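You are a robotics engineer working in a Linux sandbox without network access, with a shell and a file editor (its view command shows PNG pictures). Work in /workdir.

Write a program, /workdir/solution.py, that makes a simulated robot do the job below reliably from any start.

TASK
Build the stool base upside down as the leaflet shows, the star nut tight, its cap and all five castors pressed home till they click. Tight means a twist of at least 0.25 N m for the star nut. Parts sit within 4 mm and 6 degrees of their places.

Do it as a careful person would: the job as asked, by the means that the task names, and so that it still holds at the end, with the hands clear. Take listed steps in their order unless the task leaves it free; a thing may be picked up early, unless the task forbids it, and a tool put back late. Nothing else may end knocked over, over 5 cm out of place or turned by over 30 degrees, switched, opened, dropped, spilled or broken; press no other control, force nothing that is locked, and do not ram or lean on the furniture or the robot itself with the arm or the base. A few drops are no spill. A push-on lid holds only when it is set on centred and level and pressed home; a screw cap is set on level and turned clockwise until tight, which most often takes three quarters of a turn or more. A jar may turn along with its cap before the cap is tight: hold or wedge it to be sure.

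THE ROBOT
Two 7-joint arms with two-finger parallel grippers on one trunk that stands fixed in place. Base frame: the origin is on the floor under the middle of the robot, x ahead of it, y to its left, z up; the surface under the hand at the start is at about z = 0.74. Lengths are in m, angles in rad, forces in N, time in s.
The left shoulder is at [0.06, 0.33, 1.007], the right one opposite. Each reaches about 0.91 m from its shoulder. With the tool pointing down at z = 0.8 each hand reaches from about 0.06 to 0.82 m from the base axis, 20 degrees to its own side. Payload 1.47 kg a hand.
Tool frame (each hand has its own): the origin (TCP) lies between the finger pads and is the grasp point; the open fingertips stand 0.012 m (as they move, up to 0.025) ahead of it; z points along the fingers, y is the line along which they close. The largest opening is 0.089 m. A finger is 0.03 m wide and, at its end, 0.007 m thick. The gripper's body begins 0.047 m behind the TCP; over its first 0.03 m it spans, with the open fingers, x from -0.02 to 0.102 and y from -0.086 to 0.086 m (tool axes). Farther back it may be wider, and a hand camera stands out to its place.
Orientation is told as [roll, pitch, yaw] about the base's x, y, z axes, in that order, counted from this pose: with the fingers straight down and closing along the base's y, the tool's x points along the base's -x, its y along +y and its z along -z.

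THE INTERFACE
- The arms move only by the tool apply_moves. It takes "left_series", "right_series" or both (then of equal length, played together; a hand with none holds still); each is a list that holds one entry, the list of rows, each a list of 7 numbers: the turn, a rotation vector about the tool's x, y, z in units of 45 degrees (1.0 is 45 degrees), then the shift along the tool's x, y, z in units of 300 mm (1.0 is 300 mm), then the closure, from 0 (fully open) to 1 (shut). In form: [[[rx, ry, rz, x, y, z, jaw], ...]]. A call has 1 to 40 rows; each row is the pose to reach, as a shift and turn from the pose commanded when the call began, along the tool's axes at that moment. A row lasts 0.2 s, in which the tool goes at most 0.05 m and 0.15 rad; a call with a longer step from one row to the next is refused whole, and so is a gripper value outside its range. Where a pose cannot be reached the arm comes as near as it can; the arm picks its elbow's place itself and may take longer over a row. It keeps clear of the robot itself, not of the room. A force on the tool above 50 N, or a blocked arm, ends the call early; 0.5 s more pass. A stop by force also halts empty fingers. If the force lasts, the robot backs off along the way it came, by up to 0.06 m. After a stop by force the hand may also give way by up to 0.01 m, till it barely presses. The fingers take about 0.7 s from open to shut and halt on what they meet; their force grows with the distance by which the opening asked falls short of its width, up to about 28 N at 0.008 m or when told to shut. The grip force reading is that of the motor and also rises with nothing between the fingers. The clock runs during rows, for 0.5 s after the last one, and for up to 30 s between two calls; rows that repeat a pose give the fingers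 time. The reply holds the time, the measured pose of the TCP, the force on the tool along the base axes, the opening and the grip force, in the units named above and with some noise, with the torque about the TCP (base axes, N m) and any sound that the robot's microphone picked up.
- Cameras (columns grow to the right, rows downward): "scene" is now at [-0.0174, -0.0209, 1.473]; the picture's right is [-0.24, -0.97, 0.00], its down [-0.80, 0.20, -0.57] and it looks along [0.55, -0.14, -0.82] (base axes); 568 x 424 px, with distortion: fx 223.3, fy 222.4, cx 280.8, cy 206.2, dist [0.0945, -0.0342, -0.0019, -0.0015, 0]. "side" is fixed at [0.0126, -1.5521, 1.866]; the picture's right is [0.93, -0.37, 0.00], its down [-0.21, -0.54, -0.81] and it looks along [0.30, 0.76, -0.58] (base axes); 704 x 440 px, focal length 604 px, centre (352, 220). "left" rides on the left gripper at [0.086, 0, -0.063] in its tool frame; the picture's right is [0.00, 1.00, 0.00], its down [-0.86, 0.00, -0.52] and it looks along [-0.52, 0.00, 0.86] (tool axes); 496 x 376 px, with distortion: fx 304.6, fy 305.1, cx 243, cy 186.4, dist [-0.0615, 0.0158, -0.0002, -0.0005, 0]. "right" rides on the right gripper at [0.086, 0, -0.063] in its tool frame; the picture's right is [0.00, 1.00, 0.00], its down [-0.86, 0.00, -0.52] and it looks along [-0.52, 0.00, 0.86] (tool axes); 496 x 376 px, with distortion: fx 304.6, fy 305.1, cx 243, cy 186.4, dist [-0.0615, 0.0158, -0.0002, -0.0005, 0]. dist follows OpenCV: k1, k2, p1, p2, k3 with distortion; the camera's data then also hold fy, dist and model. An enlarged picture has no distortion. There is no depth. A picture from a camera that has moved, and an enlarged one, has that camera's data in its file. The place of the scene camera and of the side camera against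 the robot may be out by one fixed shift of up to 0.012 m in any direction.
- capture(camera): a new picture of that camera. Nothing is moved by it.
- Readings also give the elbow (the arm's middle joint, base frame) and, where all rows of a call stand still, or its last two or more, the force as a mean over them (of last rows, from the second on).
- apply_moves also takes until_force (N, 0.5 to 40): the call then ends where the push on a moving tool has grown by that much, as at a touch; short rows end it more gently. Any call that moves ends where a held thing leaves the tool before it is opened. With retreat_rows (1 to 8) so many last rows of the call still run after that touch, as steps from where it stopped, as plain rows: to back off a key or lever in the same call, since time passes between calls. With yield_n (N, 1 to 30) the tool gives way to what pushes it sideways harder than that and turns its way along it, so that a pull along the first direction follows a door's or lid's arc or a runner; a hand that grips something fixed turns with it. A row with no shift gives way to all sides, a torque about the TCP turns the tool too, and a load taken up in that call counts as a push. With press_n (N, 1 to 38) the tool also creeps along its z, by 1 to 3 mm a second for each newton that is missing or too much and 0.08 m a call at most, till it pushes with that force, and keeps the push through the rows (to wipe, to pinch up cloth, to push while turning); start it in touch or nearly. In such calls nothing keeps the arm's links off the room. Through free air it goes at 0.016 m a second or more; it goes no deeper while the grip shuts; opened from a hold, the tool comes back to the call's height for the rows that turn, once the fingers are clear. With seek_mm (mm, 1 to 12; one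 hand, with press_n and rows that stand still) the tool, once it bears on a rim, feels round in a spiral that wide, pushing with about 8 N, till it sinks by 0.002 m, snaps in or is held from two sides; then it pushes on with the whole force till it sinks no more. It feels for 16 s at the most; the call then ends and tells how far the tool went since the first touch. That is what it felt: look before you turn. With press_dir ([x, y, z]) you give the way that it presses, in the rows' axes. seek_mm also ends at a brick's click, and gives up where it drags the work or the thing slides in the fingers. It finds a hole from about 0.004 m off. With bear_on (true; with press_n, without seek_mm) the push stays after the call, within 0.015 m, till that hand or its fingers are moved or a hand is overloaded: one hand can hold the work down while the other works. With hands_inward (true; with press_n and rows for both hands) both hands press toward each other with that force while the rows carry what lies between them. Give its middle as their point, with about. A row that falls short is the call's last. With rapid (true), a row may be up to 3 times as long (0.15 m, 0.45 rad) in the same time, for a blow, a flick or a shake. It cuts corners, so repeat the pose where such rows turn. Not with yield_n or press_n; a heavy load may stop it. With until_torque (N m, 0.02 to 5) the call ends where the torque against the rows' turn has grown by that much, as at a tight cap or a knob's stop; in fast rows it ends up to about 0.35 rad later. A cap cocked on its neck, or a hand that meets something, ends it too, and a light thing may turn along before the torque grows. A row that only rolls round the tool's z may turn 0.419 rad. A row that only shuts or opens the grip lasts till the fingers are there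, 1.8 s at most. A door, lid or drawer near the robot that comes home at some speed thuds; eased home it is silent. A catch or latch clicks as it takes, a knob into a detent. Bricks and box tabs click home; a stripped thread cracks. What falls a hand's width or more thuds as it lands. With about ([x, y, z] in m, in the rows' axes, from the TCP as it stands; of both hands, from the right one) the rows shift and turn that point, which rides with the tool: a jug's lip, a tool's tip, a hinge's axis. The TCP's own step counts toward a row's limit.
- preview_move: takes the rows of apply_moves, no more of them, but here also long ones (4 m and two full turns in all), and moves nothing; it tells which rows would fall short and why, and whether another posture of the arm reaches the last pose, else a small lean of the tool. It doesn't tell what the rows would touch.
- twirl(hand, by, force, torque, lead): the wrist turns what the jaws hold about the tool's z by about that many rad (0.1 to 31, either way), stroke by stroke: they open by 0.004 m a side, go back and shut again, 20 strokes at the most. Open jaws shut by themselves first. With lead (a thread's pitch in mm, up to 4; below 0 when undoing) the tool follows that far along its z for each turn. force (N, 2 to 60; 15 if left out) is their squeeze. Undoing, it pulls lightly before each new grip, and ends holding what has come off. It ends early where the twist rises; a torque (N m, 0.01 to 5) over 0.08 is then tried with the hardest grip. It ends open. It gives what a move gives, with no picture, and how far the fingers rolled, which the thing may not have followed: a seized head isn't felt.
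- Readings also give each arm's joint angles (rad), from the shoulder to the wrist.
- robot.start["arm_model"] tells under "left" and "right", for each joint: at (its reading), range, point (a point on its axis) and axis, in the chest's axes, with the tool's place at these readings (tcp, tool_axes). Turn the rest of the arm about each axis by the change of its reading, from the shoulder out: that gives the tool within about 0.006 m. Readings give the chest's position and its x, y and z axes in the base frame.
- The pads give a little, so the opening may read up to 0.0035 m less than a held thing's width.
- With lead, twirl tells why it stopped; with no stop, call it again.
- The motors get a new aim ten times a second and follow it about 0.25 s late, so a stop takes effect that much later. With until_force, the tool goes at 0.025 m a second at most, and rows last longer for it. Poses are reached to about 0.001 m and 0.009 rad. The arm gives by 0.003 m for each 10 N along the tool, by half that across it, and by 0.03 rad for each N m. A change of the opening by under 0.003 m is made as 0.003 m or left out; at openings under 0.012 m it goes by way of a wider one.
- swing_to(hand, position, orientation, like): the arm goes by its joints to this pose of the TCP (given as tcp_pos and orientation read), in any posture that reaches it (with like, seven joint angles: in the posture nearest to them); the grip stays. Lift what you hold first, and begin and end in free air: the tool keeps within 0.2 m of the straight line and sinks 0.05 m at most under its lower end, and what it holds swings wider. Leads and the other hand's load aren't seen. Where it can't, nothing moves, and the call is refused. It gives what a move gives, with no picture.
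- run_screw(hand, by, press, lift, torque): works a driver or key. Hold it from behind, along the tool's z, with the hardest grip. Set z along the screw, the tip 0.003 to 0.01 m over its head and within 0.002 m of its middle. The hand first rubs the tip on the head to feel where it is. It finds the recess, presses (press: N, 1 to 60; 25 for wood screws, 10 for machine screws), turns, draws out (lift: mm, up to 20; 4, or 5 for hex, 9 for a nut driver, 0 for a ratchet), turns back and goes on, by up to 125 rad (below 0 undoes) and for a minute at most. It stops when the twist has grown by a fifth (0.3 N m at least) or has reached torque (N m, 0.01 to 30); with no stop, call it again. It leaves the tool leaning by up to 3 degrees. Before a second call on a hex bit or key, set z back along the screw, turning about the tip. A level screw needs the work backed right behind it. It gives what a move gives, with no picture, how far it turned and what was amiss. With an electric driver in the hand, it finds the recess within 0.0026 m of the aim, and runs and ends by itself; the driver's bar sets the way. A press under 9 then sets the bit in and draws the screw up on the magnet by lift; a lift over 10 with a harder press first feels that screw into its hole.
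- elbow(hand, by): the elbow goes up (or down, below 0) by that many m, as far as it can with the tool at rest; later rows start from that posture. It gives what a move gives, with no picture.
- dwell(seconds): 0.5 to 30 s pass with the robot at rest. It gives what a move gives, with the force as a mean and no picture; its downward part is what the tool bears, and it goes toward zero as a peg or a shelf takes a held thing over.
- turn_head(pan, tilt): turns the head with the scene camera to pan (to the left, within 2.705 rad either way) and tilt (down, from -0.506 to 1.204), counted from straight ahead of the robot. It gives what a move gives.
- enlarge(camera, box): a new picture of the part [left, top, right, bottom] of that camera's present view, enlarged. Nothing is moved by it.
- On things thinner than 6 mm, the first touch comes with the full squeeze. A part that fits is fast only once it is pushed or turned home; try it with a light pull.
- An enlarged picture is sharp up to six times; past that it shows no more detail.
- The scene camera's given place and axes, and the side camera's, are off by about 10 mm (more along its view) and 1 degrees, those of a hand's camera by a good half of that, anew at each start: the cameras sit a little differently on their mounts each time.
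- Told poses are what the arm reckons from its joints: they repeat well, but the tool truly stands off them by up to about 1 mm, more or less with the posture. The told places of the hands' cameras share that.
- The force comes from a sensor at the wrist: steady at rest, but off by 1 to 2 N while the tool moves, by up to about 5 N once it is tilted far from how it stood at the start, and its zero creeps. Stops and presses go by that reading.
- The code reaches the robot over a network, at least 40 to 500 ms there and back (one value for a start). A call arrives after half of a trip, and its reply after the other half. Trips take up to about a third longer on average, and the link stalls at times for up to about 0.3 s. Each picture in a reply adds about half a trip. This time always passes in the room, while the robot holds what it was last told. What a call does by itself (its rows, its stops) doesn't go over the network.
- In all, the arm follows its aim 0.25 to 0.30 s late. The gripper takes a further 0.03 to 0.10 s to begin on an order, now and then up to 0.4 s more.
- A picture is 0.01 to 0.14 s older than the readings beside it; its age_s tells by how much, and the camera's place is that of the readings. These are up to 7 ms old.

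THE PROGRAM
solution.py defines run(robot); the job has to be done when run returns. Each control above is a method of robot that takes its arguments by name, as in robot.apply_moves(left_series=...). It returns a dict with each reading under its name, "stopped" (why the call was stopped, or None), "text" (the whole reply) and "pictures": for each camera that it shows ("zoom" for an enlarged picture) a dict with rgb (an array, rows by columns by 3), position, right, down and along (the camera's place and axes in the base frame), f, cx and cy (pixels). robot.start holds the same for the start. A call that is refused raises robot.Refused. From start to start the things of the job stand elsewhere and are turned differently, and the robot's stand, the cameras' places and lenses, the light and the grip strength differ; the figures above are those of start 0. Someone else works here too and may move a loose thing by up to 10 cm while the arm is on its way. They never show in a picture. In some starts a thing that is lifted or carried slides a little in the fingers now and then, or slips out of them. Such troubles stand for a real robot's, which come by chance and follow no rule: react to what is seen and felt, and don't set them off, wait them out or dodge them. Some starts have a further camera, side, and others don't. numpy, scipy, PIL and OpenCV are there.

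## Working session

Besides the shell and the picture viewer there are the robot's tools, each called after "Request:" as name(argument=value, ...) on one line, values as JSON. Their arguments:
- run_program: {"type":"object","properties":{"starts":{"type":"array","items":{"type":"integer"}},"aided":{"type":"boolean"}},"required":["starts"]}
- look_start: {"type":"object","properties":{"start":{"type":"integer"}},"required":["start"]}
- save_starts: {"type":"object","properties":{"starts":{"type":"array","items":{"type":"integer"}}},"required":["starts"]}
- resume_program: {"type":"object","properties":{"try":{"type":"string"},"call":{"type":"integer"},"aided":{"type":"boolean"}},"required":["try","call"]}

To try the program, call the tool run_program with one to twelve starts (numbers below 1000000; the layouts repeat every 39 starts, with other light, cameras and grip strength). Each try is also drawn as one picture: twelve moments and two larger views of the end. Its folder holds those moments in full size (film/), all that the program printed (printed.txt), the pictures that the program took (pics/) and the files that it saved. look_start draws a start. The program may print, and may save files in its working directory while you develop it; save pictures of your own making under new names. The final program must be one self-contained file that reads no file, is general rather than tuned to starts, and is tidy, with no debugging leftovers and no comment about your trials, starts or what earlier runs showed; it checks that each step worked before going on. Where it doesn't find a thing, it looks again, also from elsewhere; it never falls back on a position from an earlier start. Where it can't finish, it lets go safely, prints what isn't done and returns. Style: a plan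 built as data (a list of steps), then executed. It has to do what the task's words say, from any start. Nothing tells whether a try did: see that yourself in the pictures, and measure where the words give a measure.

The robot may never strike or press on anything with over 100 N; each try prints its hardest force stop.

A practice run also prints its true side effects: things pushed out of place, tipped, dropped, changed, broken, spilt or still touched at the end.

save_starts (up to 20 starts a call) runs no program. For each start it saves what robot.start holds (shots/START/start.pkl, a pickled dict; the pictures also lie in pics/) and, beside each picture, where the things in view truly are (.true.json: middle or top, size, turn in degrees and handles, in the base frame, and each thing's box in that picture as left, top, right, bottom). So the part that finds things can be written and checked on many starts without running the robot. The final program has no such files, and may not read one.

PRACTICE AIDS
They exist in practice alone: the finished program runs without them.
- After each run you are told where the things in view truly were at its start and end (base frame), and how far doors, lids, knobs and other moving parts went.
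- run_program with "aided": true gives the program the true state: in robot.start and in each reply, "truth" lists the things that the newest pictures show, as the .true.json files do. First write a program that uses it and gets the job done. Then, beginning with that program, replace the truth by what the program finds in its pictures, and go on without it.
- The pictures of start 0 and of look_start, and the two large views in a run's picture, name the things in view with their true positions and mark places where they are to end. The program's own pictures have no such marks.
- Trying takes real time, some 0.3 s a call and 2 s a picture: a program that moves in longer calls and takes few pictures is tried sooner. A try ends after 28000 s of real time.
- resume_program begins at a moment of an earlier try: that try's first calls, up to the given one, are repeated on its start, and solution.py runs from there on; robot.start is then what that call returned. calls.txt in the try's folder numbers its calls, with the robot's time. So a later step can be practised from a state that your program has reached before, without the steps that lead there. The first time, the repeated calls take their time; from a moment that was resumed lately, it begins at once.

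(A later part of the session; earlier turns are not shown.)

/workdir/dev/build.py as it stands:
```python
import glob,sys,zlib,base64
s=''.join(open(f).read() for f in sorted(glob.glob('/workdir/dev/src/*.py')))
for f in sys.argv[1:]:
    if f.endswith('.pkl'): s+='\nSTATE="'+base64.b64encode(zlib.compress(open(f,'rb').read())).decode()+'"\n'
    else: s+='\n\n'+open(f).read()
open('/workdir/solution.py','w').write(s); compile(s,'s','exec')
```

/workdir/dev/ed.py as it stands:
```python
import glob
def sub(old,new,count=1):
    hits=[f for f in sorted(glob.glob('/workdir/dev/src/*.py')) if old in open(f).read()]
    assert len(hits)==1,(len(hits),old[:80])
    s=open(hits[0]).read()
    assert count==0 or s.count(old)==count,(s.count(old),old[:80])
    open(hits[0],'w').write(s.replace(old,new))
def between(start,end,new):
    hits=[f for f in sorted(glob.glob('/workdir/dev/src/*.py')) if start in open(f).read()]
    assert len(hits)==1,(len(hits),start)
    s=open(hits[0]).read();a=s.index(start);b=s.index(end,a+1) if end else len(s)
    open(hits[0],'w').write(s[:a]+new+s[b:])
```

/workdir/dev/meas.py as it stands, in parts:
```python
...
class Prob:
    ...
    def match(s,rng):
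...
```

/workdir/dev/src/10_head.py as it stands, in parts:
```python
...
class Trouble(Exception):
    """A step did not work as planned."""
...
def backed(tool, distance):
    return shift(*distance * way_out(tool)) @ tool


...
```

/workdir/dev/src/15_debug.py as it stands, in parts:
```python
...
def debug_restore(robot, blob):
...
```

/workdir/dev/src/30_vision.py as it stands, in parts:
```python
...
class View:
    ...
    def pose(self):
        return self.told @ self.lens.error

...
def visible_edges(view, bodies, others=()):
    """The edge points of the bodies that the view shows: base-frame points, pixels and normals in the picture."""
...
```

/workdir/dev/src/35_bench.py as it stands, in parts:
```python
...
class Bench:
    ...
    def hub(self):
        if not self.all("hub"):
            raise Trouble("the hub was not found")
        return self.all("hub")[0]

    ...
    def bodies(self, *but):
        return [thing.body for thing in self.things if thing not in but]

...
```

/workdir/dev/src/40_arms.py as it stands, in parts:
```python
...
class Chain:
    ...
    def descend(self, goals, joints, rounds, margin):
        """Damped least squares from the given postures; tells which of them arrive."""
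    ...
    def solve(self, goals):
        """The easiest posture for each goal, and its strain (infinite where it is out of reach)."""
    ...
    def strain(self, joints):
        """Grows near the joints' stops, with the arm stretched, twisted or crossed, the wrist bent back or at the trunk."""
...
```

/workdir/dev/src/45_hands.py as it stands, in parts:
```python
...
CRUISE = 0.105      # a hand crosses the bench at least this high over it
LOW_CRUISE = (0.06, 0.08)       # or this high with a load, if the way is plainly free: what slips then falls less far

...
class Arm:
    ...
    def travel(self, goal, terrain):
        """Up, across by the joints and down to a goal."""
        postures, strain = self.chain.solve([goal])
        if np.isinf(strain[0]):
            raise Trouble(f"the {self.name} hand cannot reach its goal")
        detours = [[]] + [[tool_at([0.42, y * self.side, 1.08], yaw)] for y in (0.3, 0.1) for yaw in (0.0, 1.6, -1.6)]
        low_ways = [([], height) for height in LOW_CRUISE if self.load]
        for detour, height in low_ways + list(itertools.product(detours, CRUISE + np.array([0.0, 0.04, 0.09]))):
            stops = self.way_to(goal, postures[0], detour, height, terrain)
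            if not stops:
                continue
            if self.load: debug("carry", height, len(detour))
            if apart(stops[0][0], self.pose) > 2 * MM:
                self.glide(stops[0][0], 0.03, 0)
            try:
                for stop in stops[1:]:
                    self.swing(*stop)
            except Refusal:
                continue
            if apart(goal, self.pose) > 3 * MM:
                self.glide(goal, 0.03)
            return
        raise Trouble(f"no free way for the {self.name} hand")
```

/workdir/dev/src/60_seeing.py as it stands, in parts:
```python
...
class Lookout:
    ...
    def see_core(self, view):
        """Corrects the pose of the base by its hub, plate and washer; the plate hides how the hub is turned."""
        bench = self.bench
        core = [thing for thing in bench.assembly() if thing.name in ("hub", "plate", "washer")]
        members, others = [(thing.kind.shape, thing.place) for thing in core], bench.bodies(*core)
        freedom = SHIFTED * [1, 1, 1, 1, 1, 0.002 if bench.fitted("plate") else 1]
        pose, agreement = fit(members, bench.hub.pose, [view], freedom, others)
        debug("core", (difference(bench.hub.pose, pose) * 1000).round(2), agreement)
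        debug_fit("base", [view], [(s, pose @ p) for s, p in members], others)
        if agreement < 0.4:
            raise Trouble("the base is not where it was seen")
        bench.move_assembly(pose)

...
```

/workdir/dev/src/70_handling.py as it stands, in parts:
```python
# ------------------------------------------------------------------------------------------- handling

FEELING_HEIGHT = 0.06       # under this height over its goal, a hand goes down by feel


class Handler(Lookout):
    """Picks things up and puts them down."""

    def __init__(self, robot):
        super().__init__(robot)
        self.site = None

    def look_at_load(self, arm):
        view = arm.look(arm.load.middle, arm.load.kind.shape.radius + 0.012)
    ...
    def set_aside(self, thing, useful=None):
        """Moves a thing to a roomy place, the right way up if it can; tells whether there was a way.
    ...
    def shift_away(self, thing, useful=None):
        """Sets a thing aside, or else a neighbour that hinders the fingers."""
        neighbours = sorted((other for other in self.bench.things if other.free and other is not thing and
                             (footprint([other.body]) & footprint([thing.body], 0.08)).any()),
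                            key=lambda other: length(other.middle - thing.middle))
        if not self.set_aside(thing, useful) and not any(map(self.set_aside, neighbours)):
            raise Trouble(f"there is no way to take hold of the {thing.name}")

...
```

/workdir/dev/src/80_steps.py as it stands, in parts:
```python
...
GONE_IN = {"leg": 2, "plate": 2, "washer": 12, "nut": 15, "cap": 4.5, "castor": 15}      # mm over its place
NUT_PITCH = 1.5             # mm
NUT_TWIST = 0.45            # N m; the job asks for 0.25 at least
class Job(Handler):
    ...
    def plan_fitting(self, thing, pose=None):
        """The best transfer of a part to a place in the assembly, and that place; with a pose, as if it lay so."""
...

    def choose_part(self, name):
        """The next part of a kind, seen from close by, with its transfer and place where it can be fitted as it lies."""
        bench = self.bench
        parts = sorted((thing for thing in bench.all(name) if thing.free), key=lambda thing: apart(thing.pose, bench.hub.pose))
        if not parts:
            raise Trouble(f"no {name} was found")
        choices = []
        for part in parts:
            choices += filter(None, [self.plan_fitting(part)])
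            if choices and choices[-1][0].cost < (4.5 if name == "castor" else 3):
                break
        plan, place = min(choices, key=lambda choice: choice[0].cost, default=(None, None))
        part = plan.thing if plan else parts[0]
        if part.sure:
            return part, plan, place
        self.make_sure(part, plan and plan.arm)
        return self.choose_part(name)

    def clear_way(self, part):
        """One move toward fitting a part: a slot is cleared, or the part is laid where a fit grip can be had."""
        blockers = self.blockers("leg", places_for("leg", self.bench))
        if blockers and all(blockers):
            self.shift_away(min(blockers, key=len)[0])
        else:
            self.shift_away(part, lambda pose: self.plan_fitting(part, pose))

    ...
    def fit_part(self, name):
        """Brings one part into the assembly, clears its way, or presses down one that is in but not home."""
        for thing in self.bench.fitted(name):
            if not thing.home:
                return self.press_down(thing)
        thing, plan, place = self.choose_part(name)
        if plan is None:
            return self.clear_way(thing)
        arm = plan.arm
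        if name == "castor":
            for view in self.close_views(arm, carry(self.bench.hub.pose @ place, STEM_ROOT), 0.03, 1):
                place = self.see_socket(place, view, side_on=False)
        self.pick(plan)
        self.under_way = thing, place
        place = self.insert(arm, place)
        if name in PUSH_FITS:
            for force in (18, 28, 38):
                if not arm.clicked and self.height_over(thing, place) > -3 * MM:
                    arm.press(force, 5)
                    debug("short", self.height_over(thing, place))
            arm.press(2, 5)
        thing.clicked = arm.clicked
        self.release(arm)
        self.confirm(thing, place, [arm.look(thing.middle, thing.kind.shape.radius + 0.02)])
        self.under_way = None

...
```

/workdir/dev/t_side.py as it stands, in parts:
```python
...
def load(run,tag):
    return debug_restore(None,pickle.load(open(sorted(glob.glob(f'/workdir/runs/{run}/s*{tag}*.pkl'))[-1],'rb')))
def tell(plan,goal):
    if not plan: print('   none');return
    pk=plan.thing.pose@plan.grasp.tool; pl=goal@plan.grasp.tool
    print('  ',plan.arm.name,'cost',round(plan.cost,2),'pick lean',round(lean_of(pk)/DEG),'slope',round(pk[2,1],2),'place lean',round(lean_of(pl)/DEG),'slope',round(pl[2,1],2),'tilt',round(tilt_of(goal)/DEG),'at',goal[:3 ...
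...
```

```bash
cd /workdir/dev; cp -r src src_old7; for r in 223 227 215 222 232; do echo == $r; grep -B7 TROUBLE /workdir/runs/022_start$r/log.txt | sed 's/  */ /g' | cut -c1-330 | grep -v "^plan\|look"; done
```

```text
== 223
 #477 t=1232.0 r swing [0.4782, 0.1179, 0.8628] F [-0.3, -0.3, -0.3] M [0.06, -0.01, 0.01] gap 0.0888 0.1 
 #478 t=1234.0 r apply [0.4783, 0.1179, 0.8575] F [-0.4, -0.6, -0.1] M [0.08, -0.02, 0.0] gap 0.0888 0 
leg [ 1.93 -4.56 0.02 0.01 -0.02 0.87] [0.3093 0.7977]
pick castor right cost 3.601 lean 45 45 slope 7.131e-05 open 0.065 [-0. 0. 0.0055]
TROUBLE press the five castors home the right hand cannot reach its goal 
--
 #506 t=1327.0 r swing [0.4524, 0.1797, 0.8629] F [0.1, 0.2, -0.1] M [-0.01, 0.05, 0.02] gap 0.0888 0 
 #507 t=1328.2 r apply [0.4525, 0.1778, 0.8573] F [1.0, 0.0, 0.2] M [0.0, 0.16, -0.01] gap 0.0888 0.1 
leg [-1.39 4.92 -0.04 0.01 0.01 1.53] [0.3482 0.7833]
pick castor right cost 6.616 lean 45 44.99 slope 0.0002169 open 0.065 [0. 0. 0.0055]
TROUBLE press the five castors home the right hand cannot reach its goal 
== 227
refused 1 [ 0.257 -0.7 0.382 2.99 -1.447 0.005 1.606] [ 0.2316 -0.8525 0.4664 3.1328 -1.7264 -0.1377 2.0827]
 #560 t=1374.0 r swing [0.2984, -0.1098, 0.8903] F [0.3, 0.4, 1.4] M [-0.09, 0.15, -0.02] gap 0.0888 0 
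refused 0 [ 0.258 -0.778 0.412 3.072 -1.55 -0.058 1.806] [ 0.2316 -0.8525 0.4664 3.1328 -1.7264 -0.1377 2.0827]
 #561 t=1375.2 r apply [0.298, -0.1096, 0.9067] F [0.4, 0.3, 1.2] M [-0.07, 0.14, -0.01] gap 0.0888 0 
 #562 t=1377.2 r swing [0.2695, -0.1269, 0.9044] F [0.2, 0.4, 1.4] M [-0.09, 0.14, -0.03] gap 0.0888 0 
 #563 t=1378.8 r apply [0.2695, -0.1269, 0.8756] F [0.1, 0.3, 1.5] M [-0.08, 0.14, -0.02] gap 0.0888 0 ["right hand out of reach, approached as far as the arm can: row 2 (row 2: the arm would meet the robot's body; short by 0.029 m and 0.0 rad)"]
 #564 t=1379.8 r apply [0.2695, -0.127, 0.8755] F [0.2, 0.2, 1.5] M [-0.08, 0.15, -0.02] gap 0.0888 0.1 ["right hand out of reach, approached as far as the arm can: row 1 (row 1: the arm would meet the robot's body; short by 0.029 m and 0.0 rad)"]
TROUBLE press the five castors home the right hand did not get where it was sent (out of reach) 
--
refused 1 [ 0.227 -0.716 0.421 3. -1.358 -0.014 1.541] [ 0.2277 -0.8547 0.4718 3.1317 -1.73 -0.1419 2.0888]
 #601 t=1492.4 r swing [0.299, -0.1085, 0.891] F [0.8, 0.2, 0.9] M [-0.04, 0.15, 0.0] gap 0.0888 0 
refused 0 [ 0.239 -0.791 0.44 3.079 -1.491 -0.073 1.761] [ 0.2277 -0.8547 0.4718 3.1317 -1.73 -0.1419 2.0888]
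 #602 t=1493.7 r apply [0.2992, -0.108, 0.9074] F [0.3, 0.4, 1.4] M [-0.09, 0.15, -0.03] gap 0.0888 0.1 
 #603 t=1495.7 r swing [0.2692, -0.1265, 0.9046] F [0.6, 0.0, 1.2] M [-0.05, 0.16, 0.02] gap 0.0888 0 
 #604 t=1497.2 r apply [0.2691, -0.1268, 0.8754] F [0.5, 0.1, 1.2] M [-0.05, 0.15, 0.01] gap 0.0888 0.1 ["right hand out of reach, approached as far as the arm can: row 2 (row 2: the arm would meet the robot's body; short by 0.029 m and 0.0 rad)"]
 #605 t=1498.2 r apply [0.2691, -0.1268, 0.8754] F [0.5, 0.1, 1.1] M [-0.05, 0.15, 0.01] gap 0.0888 0.1 ["right hand out of reach, approached as far as the arm can: row 1 (row 1: the arm would meet the robot's body; short by 0.029 m and 0.0 rad)"]
TROUBLE press the five castors home the right hand did not get where it was sent (out of reach) 
--
 #639 t=1607.7 l swing [0.2698, -0.1317, 0.9034] F [0.1, 0.0, -0.3] M [-0.01, 0.02, 0.01] gap 0.0888 0.1 
 #640 t=1609.8 l apply [0.2681, -0.1313, 0.847] F [0.0, 0.0, -0.4] M [0.02, -0.02, 0.0] gap 0.0888 0.1 ['left hand out of reach, approached as far as the arm can: row 3 (row 3: the arm would meet the other arm; short by 0.005 m and 0.0 rad)']
 #641 t=1612.6 l apply [0.2693, -0.1312, 0.8427] F [0.1, 0.0, -0.4] M [0.0, 0.0, 0.01] gap 0.0888 0 
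hover [-0.36 -0.07 -1.65 0.08 6.54 0. ] 0.7463
 #643 t=1613.9 l apply [0.2693, -0.1313, 0.8427] F [0.0, 0.2, -0.4] M [-0.02, 0.0, 0.0] gap 0.0648 0 ['left hand out of reach, approached as far as the arm can: row 1 (row 1: the arm would meet the other arm; short by 0.011 m and 0.0 rad)']
 #644 t=1614.9 l apply [0.2692, -0.1313, 0.8427] F [-0.1, 0.1, -0.3] M [-0.01, -0.02, -0.01] gap 0.0648 0.1 ['left hand out of reach, approached as far as the arm can: row 1 (row 1: the arm would meet the other arm; short by 0.01 m and 0.017 rad)']
TROUBLE press the five castors home the left hand did not get where it was sent (out of reach) 
--
 #678 t=1719.7 l apply [0.3912, 0.2735, 0.9034] F [-0.7, 0.0, -0.2] M [-0.02, -0.1, 0.04] gap 0.0888 0.1 
 #679 t=1725.4 l swing [0.2692, -0.1313, 0.9027] F [-0.1, 0.0, 0.0] M [-0.01, 0.01, 0.0] gap 0.0888 0 
 #680 t=1726.8 l apply [0.2696, -0.1316, 0.8462] F [0.2, -0.1, -0.1] M [-0.01, 0.02, 0.02] gap 0.0888 0.2 ['left hand out of reach, approached as far as the arm can: row 3 (row 3: the arm would meet the other arm; short by 0.004 m and 0.0 rad)']
hover [-0.65 -0.06 -1.84 0.07 4.96 0.01] 0.7528
 #682 t=1728.8 l apply [0.2695, -0.1315, 0.8464] F [0.1, 0.0, -0.1] M [-0.01, 0.01, 0.02] gap 0.0648 0 ['left hand out of reach, approached as far as the arm can: row 1 (row 1: the arm would meet the other arm; short by 0.014 m and 0.0 rad)']
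 #683 t=1729.8 l apply [0.2695, -0.1315, 0.8465] F [0.0, 0.0, -0.1] M [-0.01, 0.0, 0.01] gap 0.0648 0.2 ['left hand out of reach, approached as far as the arm can: row 1 (row 1: the arm would meet the other arm; short by 0.014 m and 0.0 rad)']
TROUBLE press the five castors home the left hand did not get where it was sent (out of reach) 
--
 #719 t=1865.7 l apply [0.3162, -0.1413, 0.8608] F [0.2, -0.4, -0.3] M [0.06, 0.05, 0.0] gap 0.0888 0.1 
 #720 t=1868.8 l swing [0.2795, 0.5597, 1.06] F [0.1, -0.1, -0.2] M [0.01, -0.01, 0.01] gap 0.0888 0 
 #721 t=1872.2 r swing [0.562, -0.1384, 0.8629] F [-0.4, -0.3, 2.2] M [-0.14, -0.05, -0.03] gap 0.0888 0 
 #722 t=1874.2 r apply [0.5622, -0.1371, 0.8562] F [-0.3, -0.4, 1.7] M [-0.09, -0.04, -0.02] gap 0.0888 0 
leg [ 0.47 -0.24 0.01 0. -0.02 -0.23] [0.8013 0.8015]
pick castor right cost 22.49 lean 30 61.11 slope 0.0001802 open 0.065 [0.005 0. 0.0244]
TROUBLE press the five castors home the right hand cannot reach its goal 
--
 #756 t=1974.8 l swing [0.2703, -0.1304, 0.9035] F [0.4, -0.1, -0.2] M [0.01, 0.06, 0.03] gap 0.0888 0.1 
 #757 t=1976.2 l apply [0.2706, -0.1307, 0.8446] F [0.4, -0.1, -0.3] M [0.03, 0.03, 0.03] gap 0.0888 0.1 ['left hand out of reach, approached as far as the arm can: row 3 (row 3: the arm would meet the other arm; short by 0.005 m and 0.0 rad)']
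 #758 t=1977.8 l apply [0.2704, -0.1304, 0.84] F [0.5, 0.0, -0.3] M [0.01, 0.05, 0.03] gap 0.0888 0.1 
hover [-0.38 -0.05 -1.63 0.04 5.34 0.03] 0.7505
 #760 t=1979.6 l apply [0.2704, -0.1305, 0.84] F [0.5, -0.1, -0.2] M [0.02, 0.06, 0.04] gap 0.0575 0 ['left hand out of reach, approached as far as the arm can: row 1 (row 1: the arm would meet the other arm; short by 0.01 m and 0.0 rad)']
 #761 t=1980.6 l apply [0.2704, -0.1305, 0.84] F [0.4, -0.1, -0.4] M [0.03, 0.03, 0.03] gap 0.0575 0 ['left hand out of reach, approached as far as the arm can: row 1 (row 1: the arm would meet the other arm; short by 0.01 m and 0.0 rad)']
TROUBLE press the five castors home the left hand did not get where it was sent (out of reach) 
== 215
 #538 t=1383.8 r apply [0.6706, -0.1832, 0.8572] F [0.2, 0.3, -0.9] M [-0.09, 0.08, -0.04] gap 0.0887 0.1 
 #539 t=1385.2 r apply [0.671, -0.1829, 0.9133] F [0.3, 0.2, -1.2] M [-0.11, 0.06, -0.04] gap 0.0887 0.1 
 #540 t=1387.5 r swing [0.685, 0.0008, 0.9032] F [0.7, 0.2, -0.7] M [0.03, 0.11, 0.07] gap 0.0887 0.1 
 #541 t=1388.9 r apply [0.6851, 0.0002, 0.8568] F [0.8, 0.2, -0.9] M [0.06, 0.12, 0.08] gap 0.0887 0.1 
leg [-0.75 -2.36 0.04 -0.01 -0.02 3.9 ] [0.7533 0.7534]
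pick castor right cost 7.568 lean 45 46.92 slope 3.796e-05 open 0.065 [-0.0057 -0. 0.0201]
TROUBLE press the five castors home the right hand cannot reach its goal 
== 222
load [ 0.47 0.41 -0.41 2.56 -10.35 15.42] 0.7946 0.7582
core [-0.95 0.24 -0. -0. 0. 2.95] 0.9782
line up [ 1.09 0.67 12.95] [ 0.75 0.75 -0. ]
 #252 t=596.8 r apply {'until_force': 7} [0.5805, -0.1, 0.8568] F [-0.3, -0.3, -2.8] M [0.05, -0.01, 0.02] gap 0.0391 27.6 
load [-0. 0. 0. -0. 0. 0.] 0.7924 0.7724
core [ 0. 0. 0. -0. 0. 0.] 0
TROUBLE lay the clamp plate over the stud the base is not where it was seen 
== 232
 #111 t=301.6 l swing [0.4209, 0.1487, 0.8564] F [-0.8, 0.2, -0.2] M [-0.02, -0.11, 0.0] gap 0.0888 0 
 #112 t=302.8 l apply [0.4214, 0.1468, 0.8391] F [-0.8, 0.2, 0.3] M [-0.03, -0.11, 0.0] gap 0.0888 0.1 
hover [ 0.44 0. 0.23 -0. -0.04 -3.32] 0.7798
 #114 t=304.9 l apply [0.4204, 0.1485, 0.8298] F [-0.5, -0.2, 0.2] M [0.02, -0.08, 0.0] gap 0.044 0.1 
 #115 t=308.1 l apply {'until_force': 6} [0.4207, 0.1483, 0.7794] F [-0.7, 0.0, 0.3] M [-0.01, -0.1, 0.0] gap 0.044 0 
 #116 t=309.7 l apply [0.4206, 0.1484, 0.7795] F [-0.7, 0.1, 0.3] M [-0.02, -0.1, 0.0] gap 0 18 
TROUBLE drop the five legs into the hub the fingers did not close on the leg 
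```

```bash
cd /workdir/dev; cat > t_cost.py <<'E'
import glob,re,sys
import numpy as np
rows=[]
for run in sorted(glob.glob('/workdir/runs/02[0-9]_*')):
    n=0;cur=None
    for l in open(run+'/log.txt'):
        m=re.match(r'\s+#(\d+)',l)
        if m: n=int(m.group(1))
        if l.startswith('pick'):
            a=l.split();cur=[run[-3:],n,a[1],a[2],float(a[4]),''];rows.append(cur)
        if l.startswith('STATE'): cur=None
        if cur and ('out of reach' in l or l.startswith('refused 0')) and 'R' not in cur[5]: cur[5]+='R '
        if l.startswith('TROUBLE') and cur: cur[5]+=l.strip()[-50:]
for k in ['hub','leg','plate','washer','nut','cap','castor']:
    a=np.array([r[4] for r in rows if r[2]==k]);print(k,len(a),np.percentile(a,[25,50,75,90,95,100]).round(2))
for r in sorted(rows,key=lambda r:-r[4]):
    if r[4]>5.2 or 'R' in r[5] or 'reach' in r[5]: print(*r)
E
python3 t_cost.py
```

```text
hub 36 [0.02 0.02 0.02 0.04 0.2  0.58]
leg 200 [0.13 0.25 0.82 1.87 3.19 5.04]
plate 41 [0.74 0.74 1.15 2.07 2.91 3.44]
washer 41 [0.1  0.33 1.42 1.96 2.21 5.01]
nut 45 [0.05 0.07 0.35 0.86 1.16 1.87]
cap 38 [1.65 1.7  2.83 3.34 3.65 3.65]
castor 234 [ 2.39  2.92  3.7   5.65  6.77 22.49]
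227 723 castor right 22.49  castors home the right hand cannot reach its goal
227 754 castor left 21.57 R  hand did not get where it was sent (out of reach)
227 677 castor left 18.41 R  hand did not get where it was sent (out of reach)
227 637 castor left 15.41 R  hand did not get where it was sent (out of reach)
227 596 castor right 12.8 R  hand did not get where it was sent (out of reach)
227 555 castor right 9.779 R  hand did not get where it was sent (out of reach)
135 642 castor right 9.659 
215 572 castor left 9.485 
118 506 castor right 8.865 
223 575 castor right 8.176 
215 542 castor right 7.568  castors home the right hand cannot reach its goal
223 544 castor right 7.05 
223 508 castor right 6.616  castors home the right hand cannot reach its goal
169 581 castor right 6.608 
169 540 castor left 6.509 R  hand did not get where it was sent (out of reach)
225 621 castor right 6.174 
176 588 castor left 5.666 R he five castors home no free way for the left hand
176 722 castor left 5.659 R he five castors home no free way for the left hand
176 686 castor left 5.656 R  hand did not get where it was sent (out of reach)
176 928 castor left 5.653 R  hand did not get where it was sent (out of reach)
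176 856 castor left 5.652 R  hand did not get where it was sent (out of reach)
176 819 castor left 5.651 R  hand did not get where it was sent (out of reach)
176 893 castor left 5.651 R  hand did not get where it was sent (out of reach)
176 965 castor left 5.651 R  hand did not get where it was sent (out of reach)
168 496 castor left 5.641 
211 542 castor right 5.44 
227 518 castor right 5.396 
232 556 castor right 5.236 
233 568 castor right 5.217 
223 479 castor right 3.601  castors home the right hand cannot reach its goal
152 548 castor right 3.59 R 
170 569 castor right 3.282 R  hand did not get where it was sent (out of reach)
```

```bash
cd /workdir/dev; cat > p3.py <<'E'
from ed import *
sub('''FEELING_HEIGHT = 0.06       # under this height over its goal, a hand goes down by feel


class Handler''','''class Handler''')
sub('''# ------------------------------------------------------------------------------------------- handling

class Handler''','''# ------------------------------------------------------------------------------------------- handling

class Handler''')
sub('''LOW_CRUISE = (0.06, 0.08)''','''FEELING_HEIGHT = 0.06       # under this height over its goal, a hand goes down by feel
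LOW_CRUISE = (0.06, 0.08)''')
sub('''        postures, strain = self.chain.solve([goal])
        if np.isinf(strain[0]):
            raise Trouble(f"the {self.name} hand cannot reach its goal")
''','''        postures, strain = self.chain.solve([goal])
        if np.isinf(strain[0]):
            lower = self.chain.solve([backed(goal, -FEELING_HEIGHT)])[0]
            postures, arrived = self.chain.descend(goal[None], lower, 12, 0.05)
            if not arrived[0]:
                raise Trouble(f"the {self.name} hand cannot reach its goal")
''')
sub('''        members, others = [(thing.kind.shape, thing.place) for thing in core], bench.bodies(*core)
''','''        members, others = [(thing.kind.shape, thing.place) for thing in core], bench.bodies(*core)
        if len(visible_edges(view, [thing.body for thing in core], others)[0]) < 16:       # the load hides them
            return
''')
sub('''            return self.clear_way(thing)
        arm = plan.arm
''','''            return self.clear_way(thing)
        if plan.cost > AWKWARD and self.set_aside(thing, lambda pose: self.effort(thing, pose) < plan.cost - 2):
            return
        arm = plan.arm
''')
sub('''    def choose_part(self, name):''','''    def effort(self, thing, pose):
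        """What it would cost to fit a part if it lay in this pose."""
        choice = self.plan_fitting(thing, pose)
        return choice[0].cost if choice else np.inf

    def choose_part(self, name):''')
sub("self.shift_away(part, lambda pose: self.plan_fitting(part, pose))","self.shift_away(part, lambda pose: np.isfinite(self.effort(part, pose)))")
sub('''NUT_PITCH = 1.5 ''','''AWKWARD = 6.0               # a part that costs more than this to fit is first laid where it is easier to take
NUT_PITCH = 1.5 ''')
E
python3 p3.py
cat > t.py <<'E'
from t_side import *
for run,tag in (('022_start227','055'),('022_start223','047'),('022_start215','053'),('020_start135','06[23]')):
  fs=sorted(glob.glob(f'/workdir/runs/{run}/s{"0"+tag[1:] if 0 else ""}*press*'));
  f=[f for f in fs if int(f.split('/')[-1][1:5])<=int(tag.replace('[23]','3')+'9')][-1];print(f)
  job=debug_restore(None,pickle.load(open(f,'rb')));b=job.bench
  for t in b.things:
    if t.name=='castor' and t.free:
        r=job.plan_fitting(t)
        if r: tell(r[0],b.hub.pose@r[1])
        if r and r[0].cost>6:
            job.pick=lambda plan: print('PICK',plan.cost,plan.arm.name);job.set_down=lambda a,g: print('DOWN',g[:3,3]);t.sure=True
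            t0=time.time();print(job.set_aside(t,lambda pose: job.effort(t,pose)<r[0].cost-2),time.time()-t0)
        elif r:
            arm=r[0].arm;g=backed(t.pose@r[0].grasp.tool,0.06);p,s=arm.chain.solve([g]);print(s,p)
            lower=arm.chain.solve([backed(g,-0.06)])[0];print(lower,arm.chain.descend(g[None],lower,12,0.05))
E
python3 t.py
```

```text
/workdir/runs/022_start227/s0542_press_the_five_c.pkl
plan castor [ 0.2818 -0.1213  0.7634] None
/workdir/runs/022_start223/s0468_press_the_five_c.pkl
plan castor [ 0.3029 -0.5005  0.7635] 3.56
   right cost 3.56 pick lean 45 slope 0.0 place lean 45 slope 0.0 tilt 0 at [0.489 0.171 0.803] tcp in thing [ 0.    -3.866  3.865] w 51.0
[0.747] [[-0.402 -0.495 -0.607  3.039  1.19   0.479 -2.262]]
[[-0.955  0.558 -0.466  2.833 -1.436 -1.041 -0.227]] (array([[-1.133,  0.23 , -0.348,  2.829, -1.741, -0.875,  0.116]]), array([ True]))
plan castor [ 0.2665 -0.1875  0.7635] 7.015
   right cost 7.02 pick lean 55 slope 0.0 place lean 55 slope -0.71 tilt 0 at [ 0.244 -0.144  0.803] tcp in thing [ -5.946 -13.213   5.946] w 51.0
aside castor [ 0.2665 -0.1875  0.7635] -> [ 0.552  -0.304   0.7702] 90
plan castor [ 0.552  -0.304   0.7632] 4.487
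PICK 0.9920580964544047 right
DOWN [ 0.552 -0.304  0.77 ]
True 23.001894235610962
/workdir/runs/022_start215/s0537_press_the_five_c.pkl
plan castor [ 0.309  -0.2625  0.7635] 7.568
   right cost 7.57 pick lean 45 slope 0.0 place lean 47 slope 0.26 tilt 0 at [0.696 0.054 0.803] tcp in thing [  2.648 -18.229   9.882] w 51.0
aside castor [ 0.309  -0.2625  0.7635] -> [ 0.39   -0.538   0.7702] 90
plan castor [ 0.39   -0.538   0.7632] 3.411
PICK 0.3642589425570483 right
DOWN [ 0.39  -0.538  0.77 ]
True 19.23293447494507
/workdir/runs/020_start135/s0637_press_the_five_c.pkl
plan castor [ 0.5104 -0.3077  0.7632] 9.659
   right cost 9.66 pick lean 55 slope -0.0 place lean 55 slope 0.71 tilt 0 at [0.557 0.158 0.803] tcp in thing [-6.991 29.567  6.991] w 51.0
aside castor [ 0.5104 -0.3077  0.7632] -> [ 0.424  -0.252   0.7701] 90
plan castor [ 0.424  -0.252   0.7631] 3.982
PICK 1.035958559653603 right
DOWN [ 0.424 -0.252  0.77 ]
True 19.809592962265015
```

```bash
cd /workdir/dev; python3 build.py
```

```text
(no output)
```

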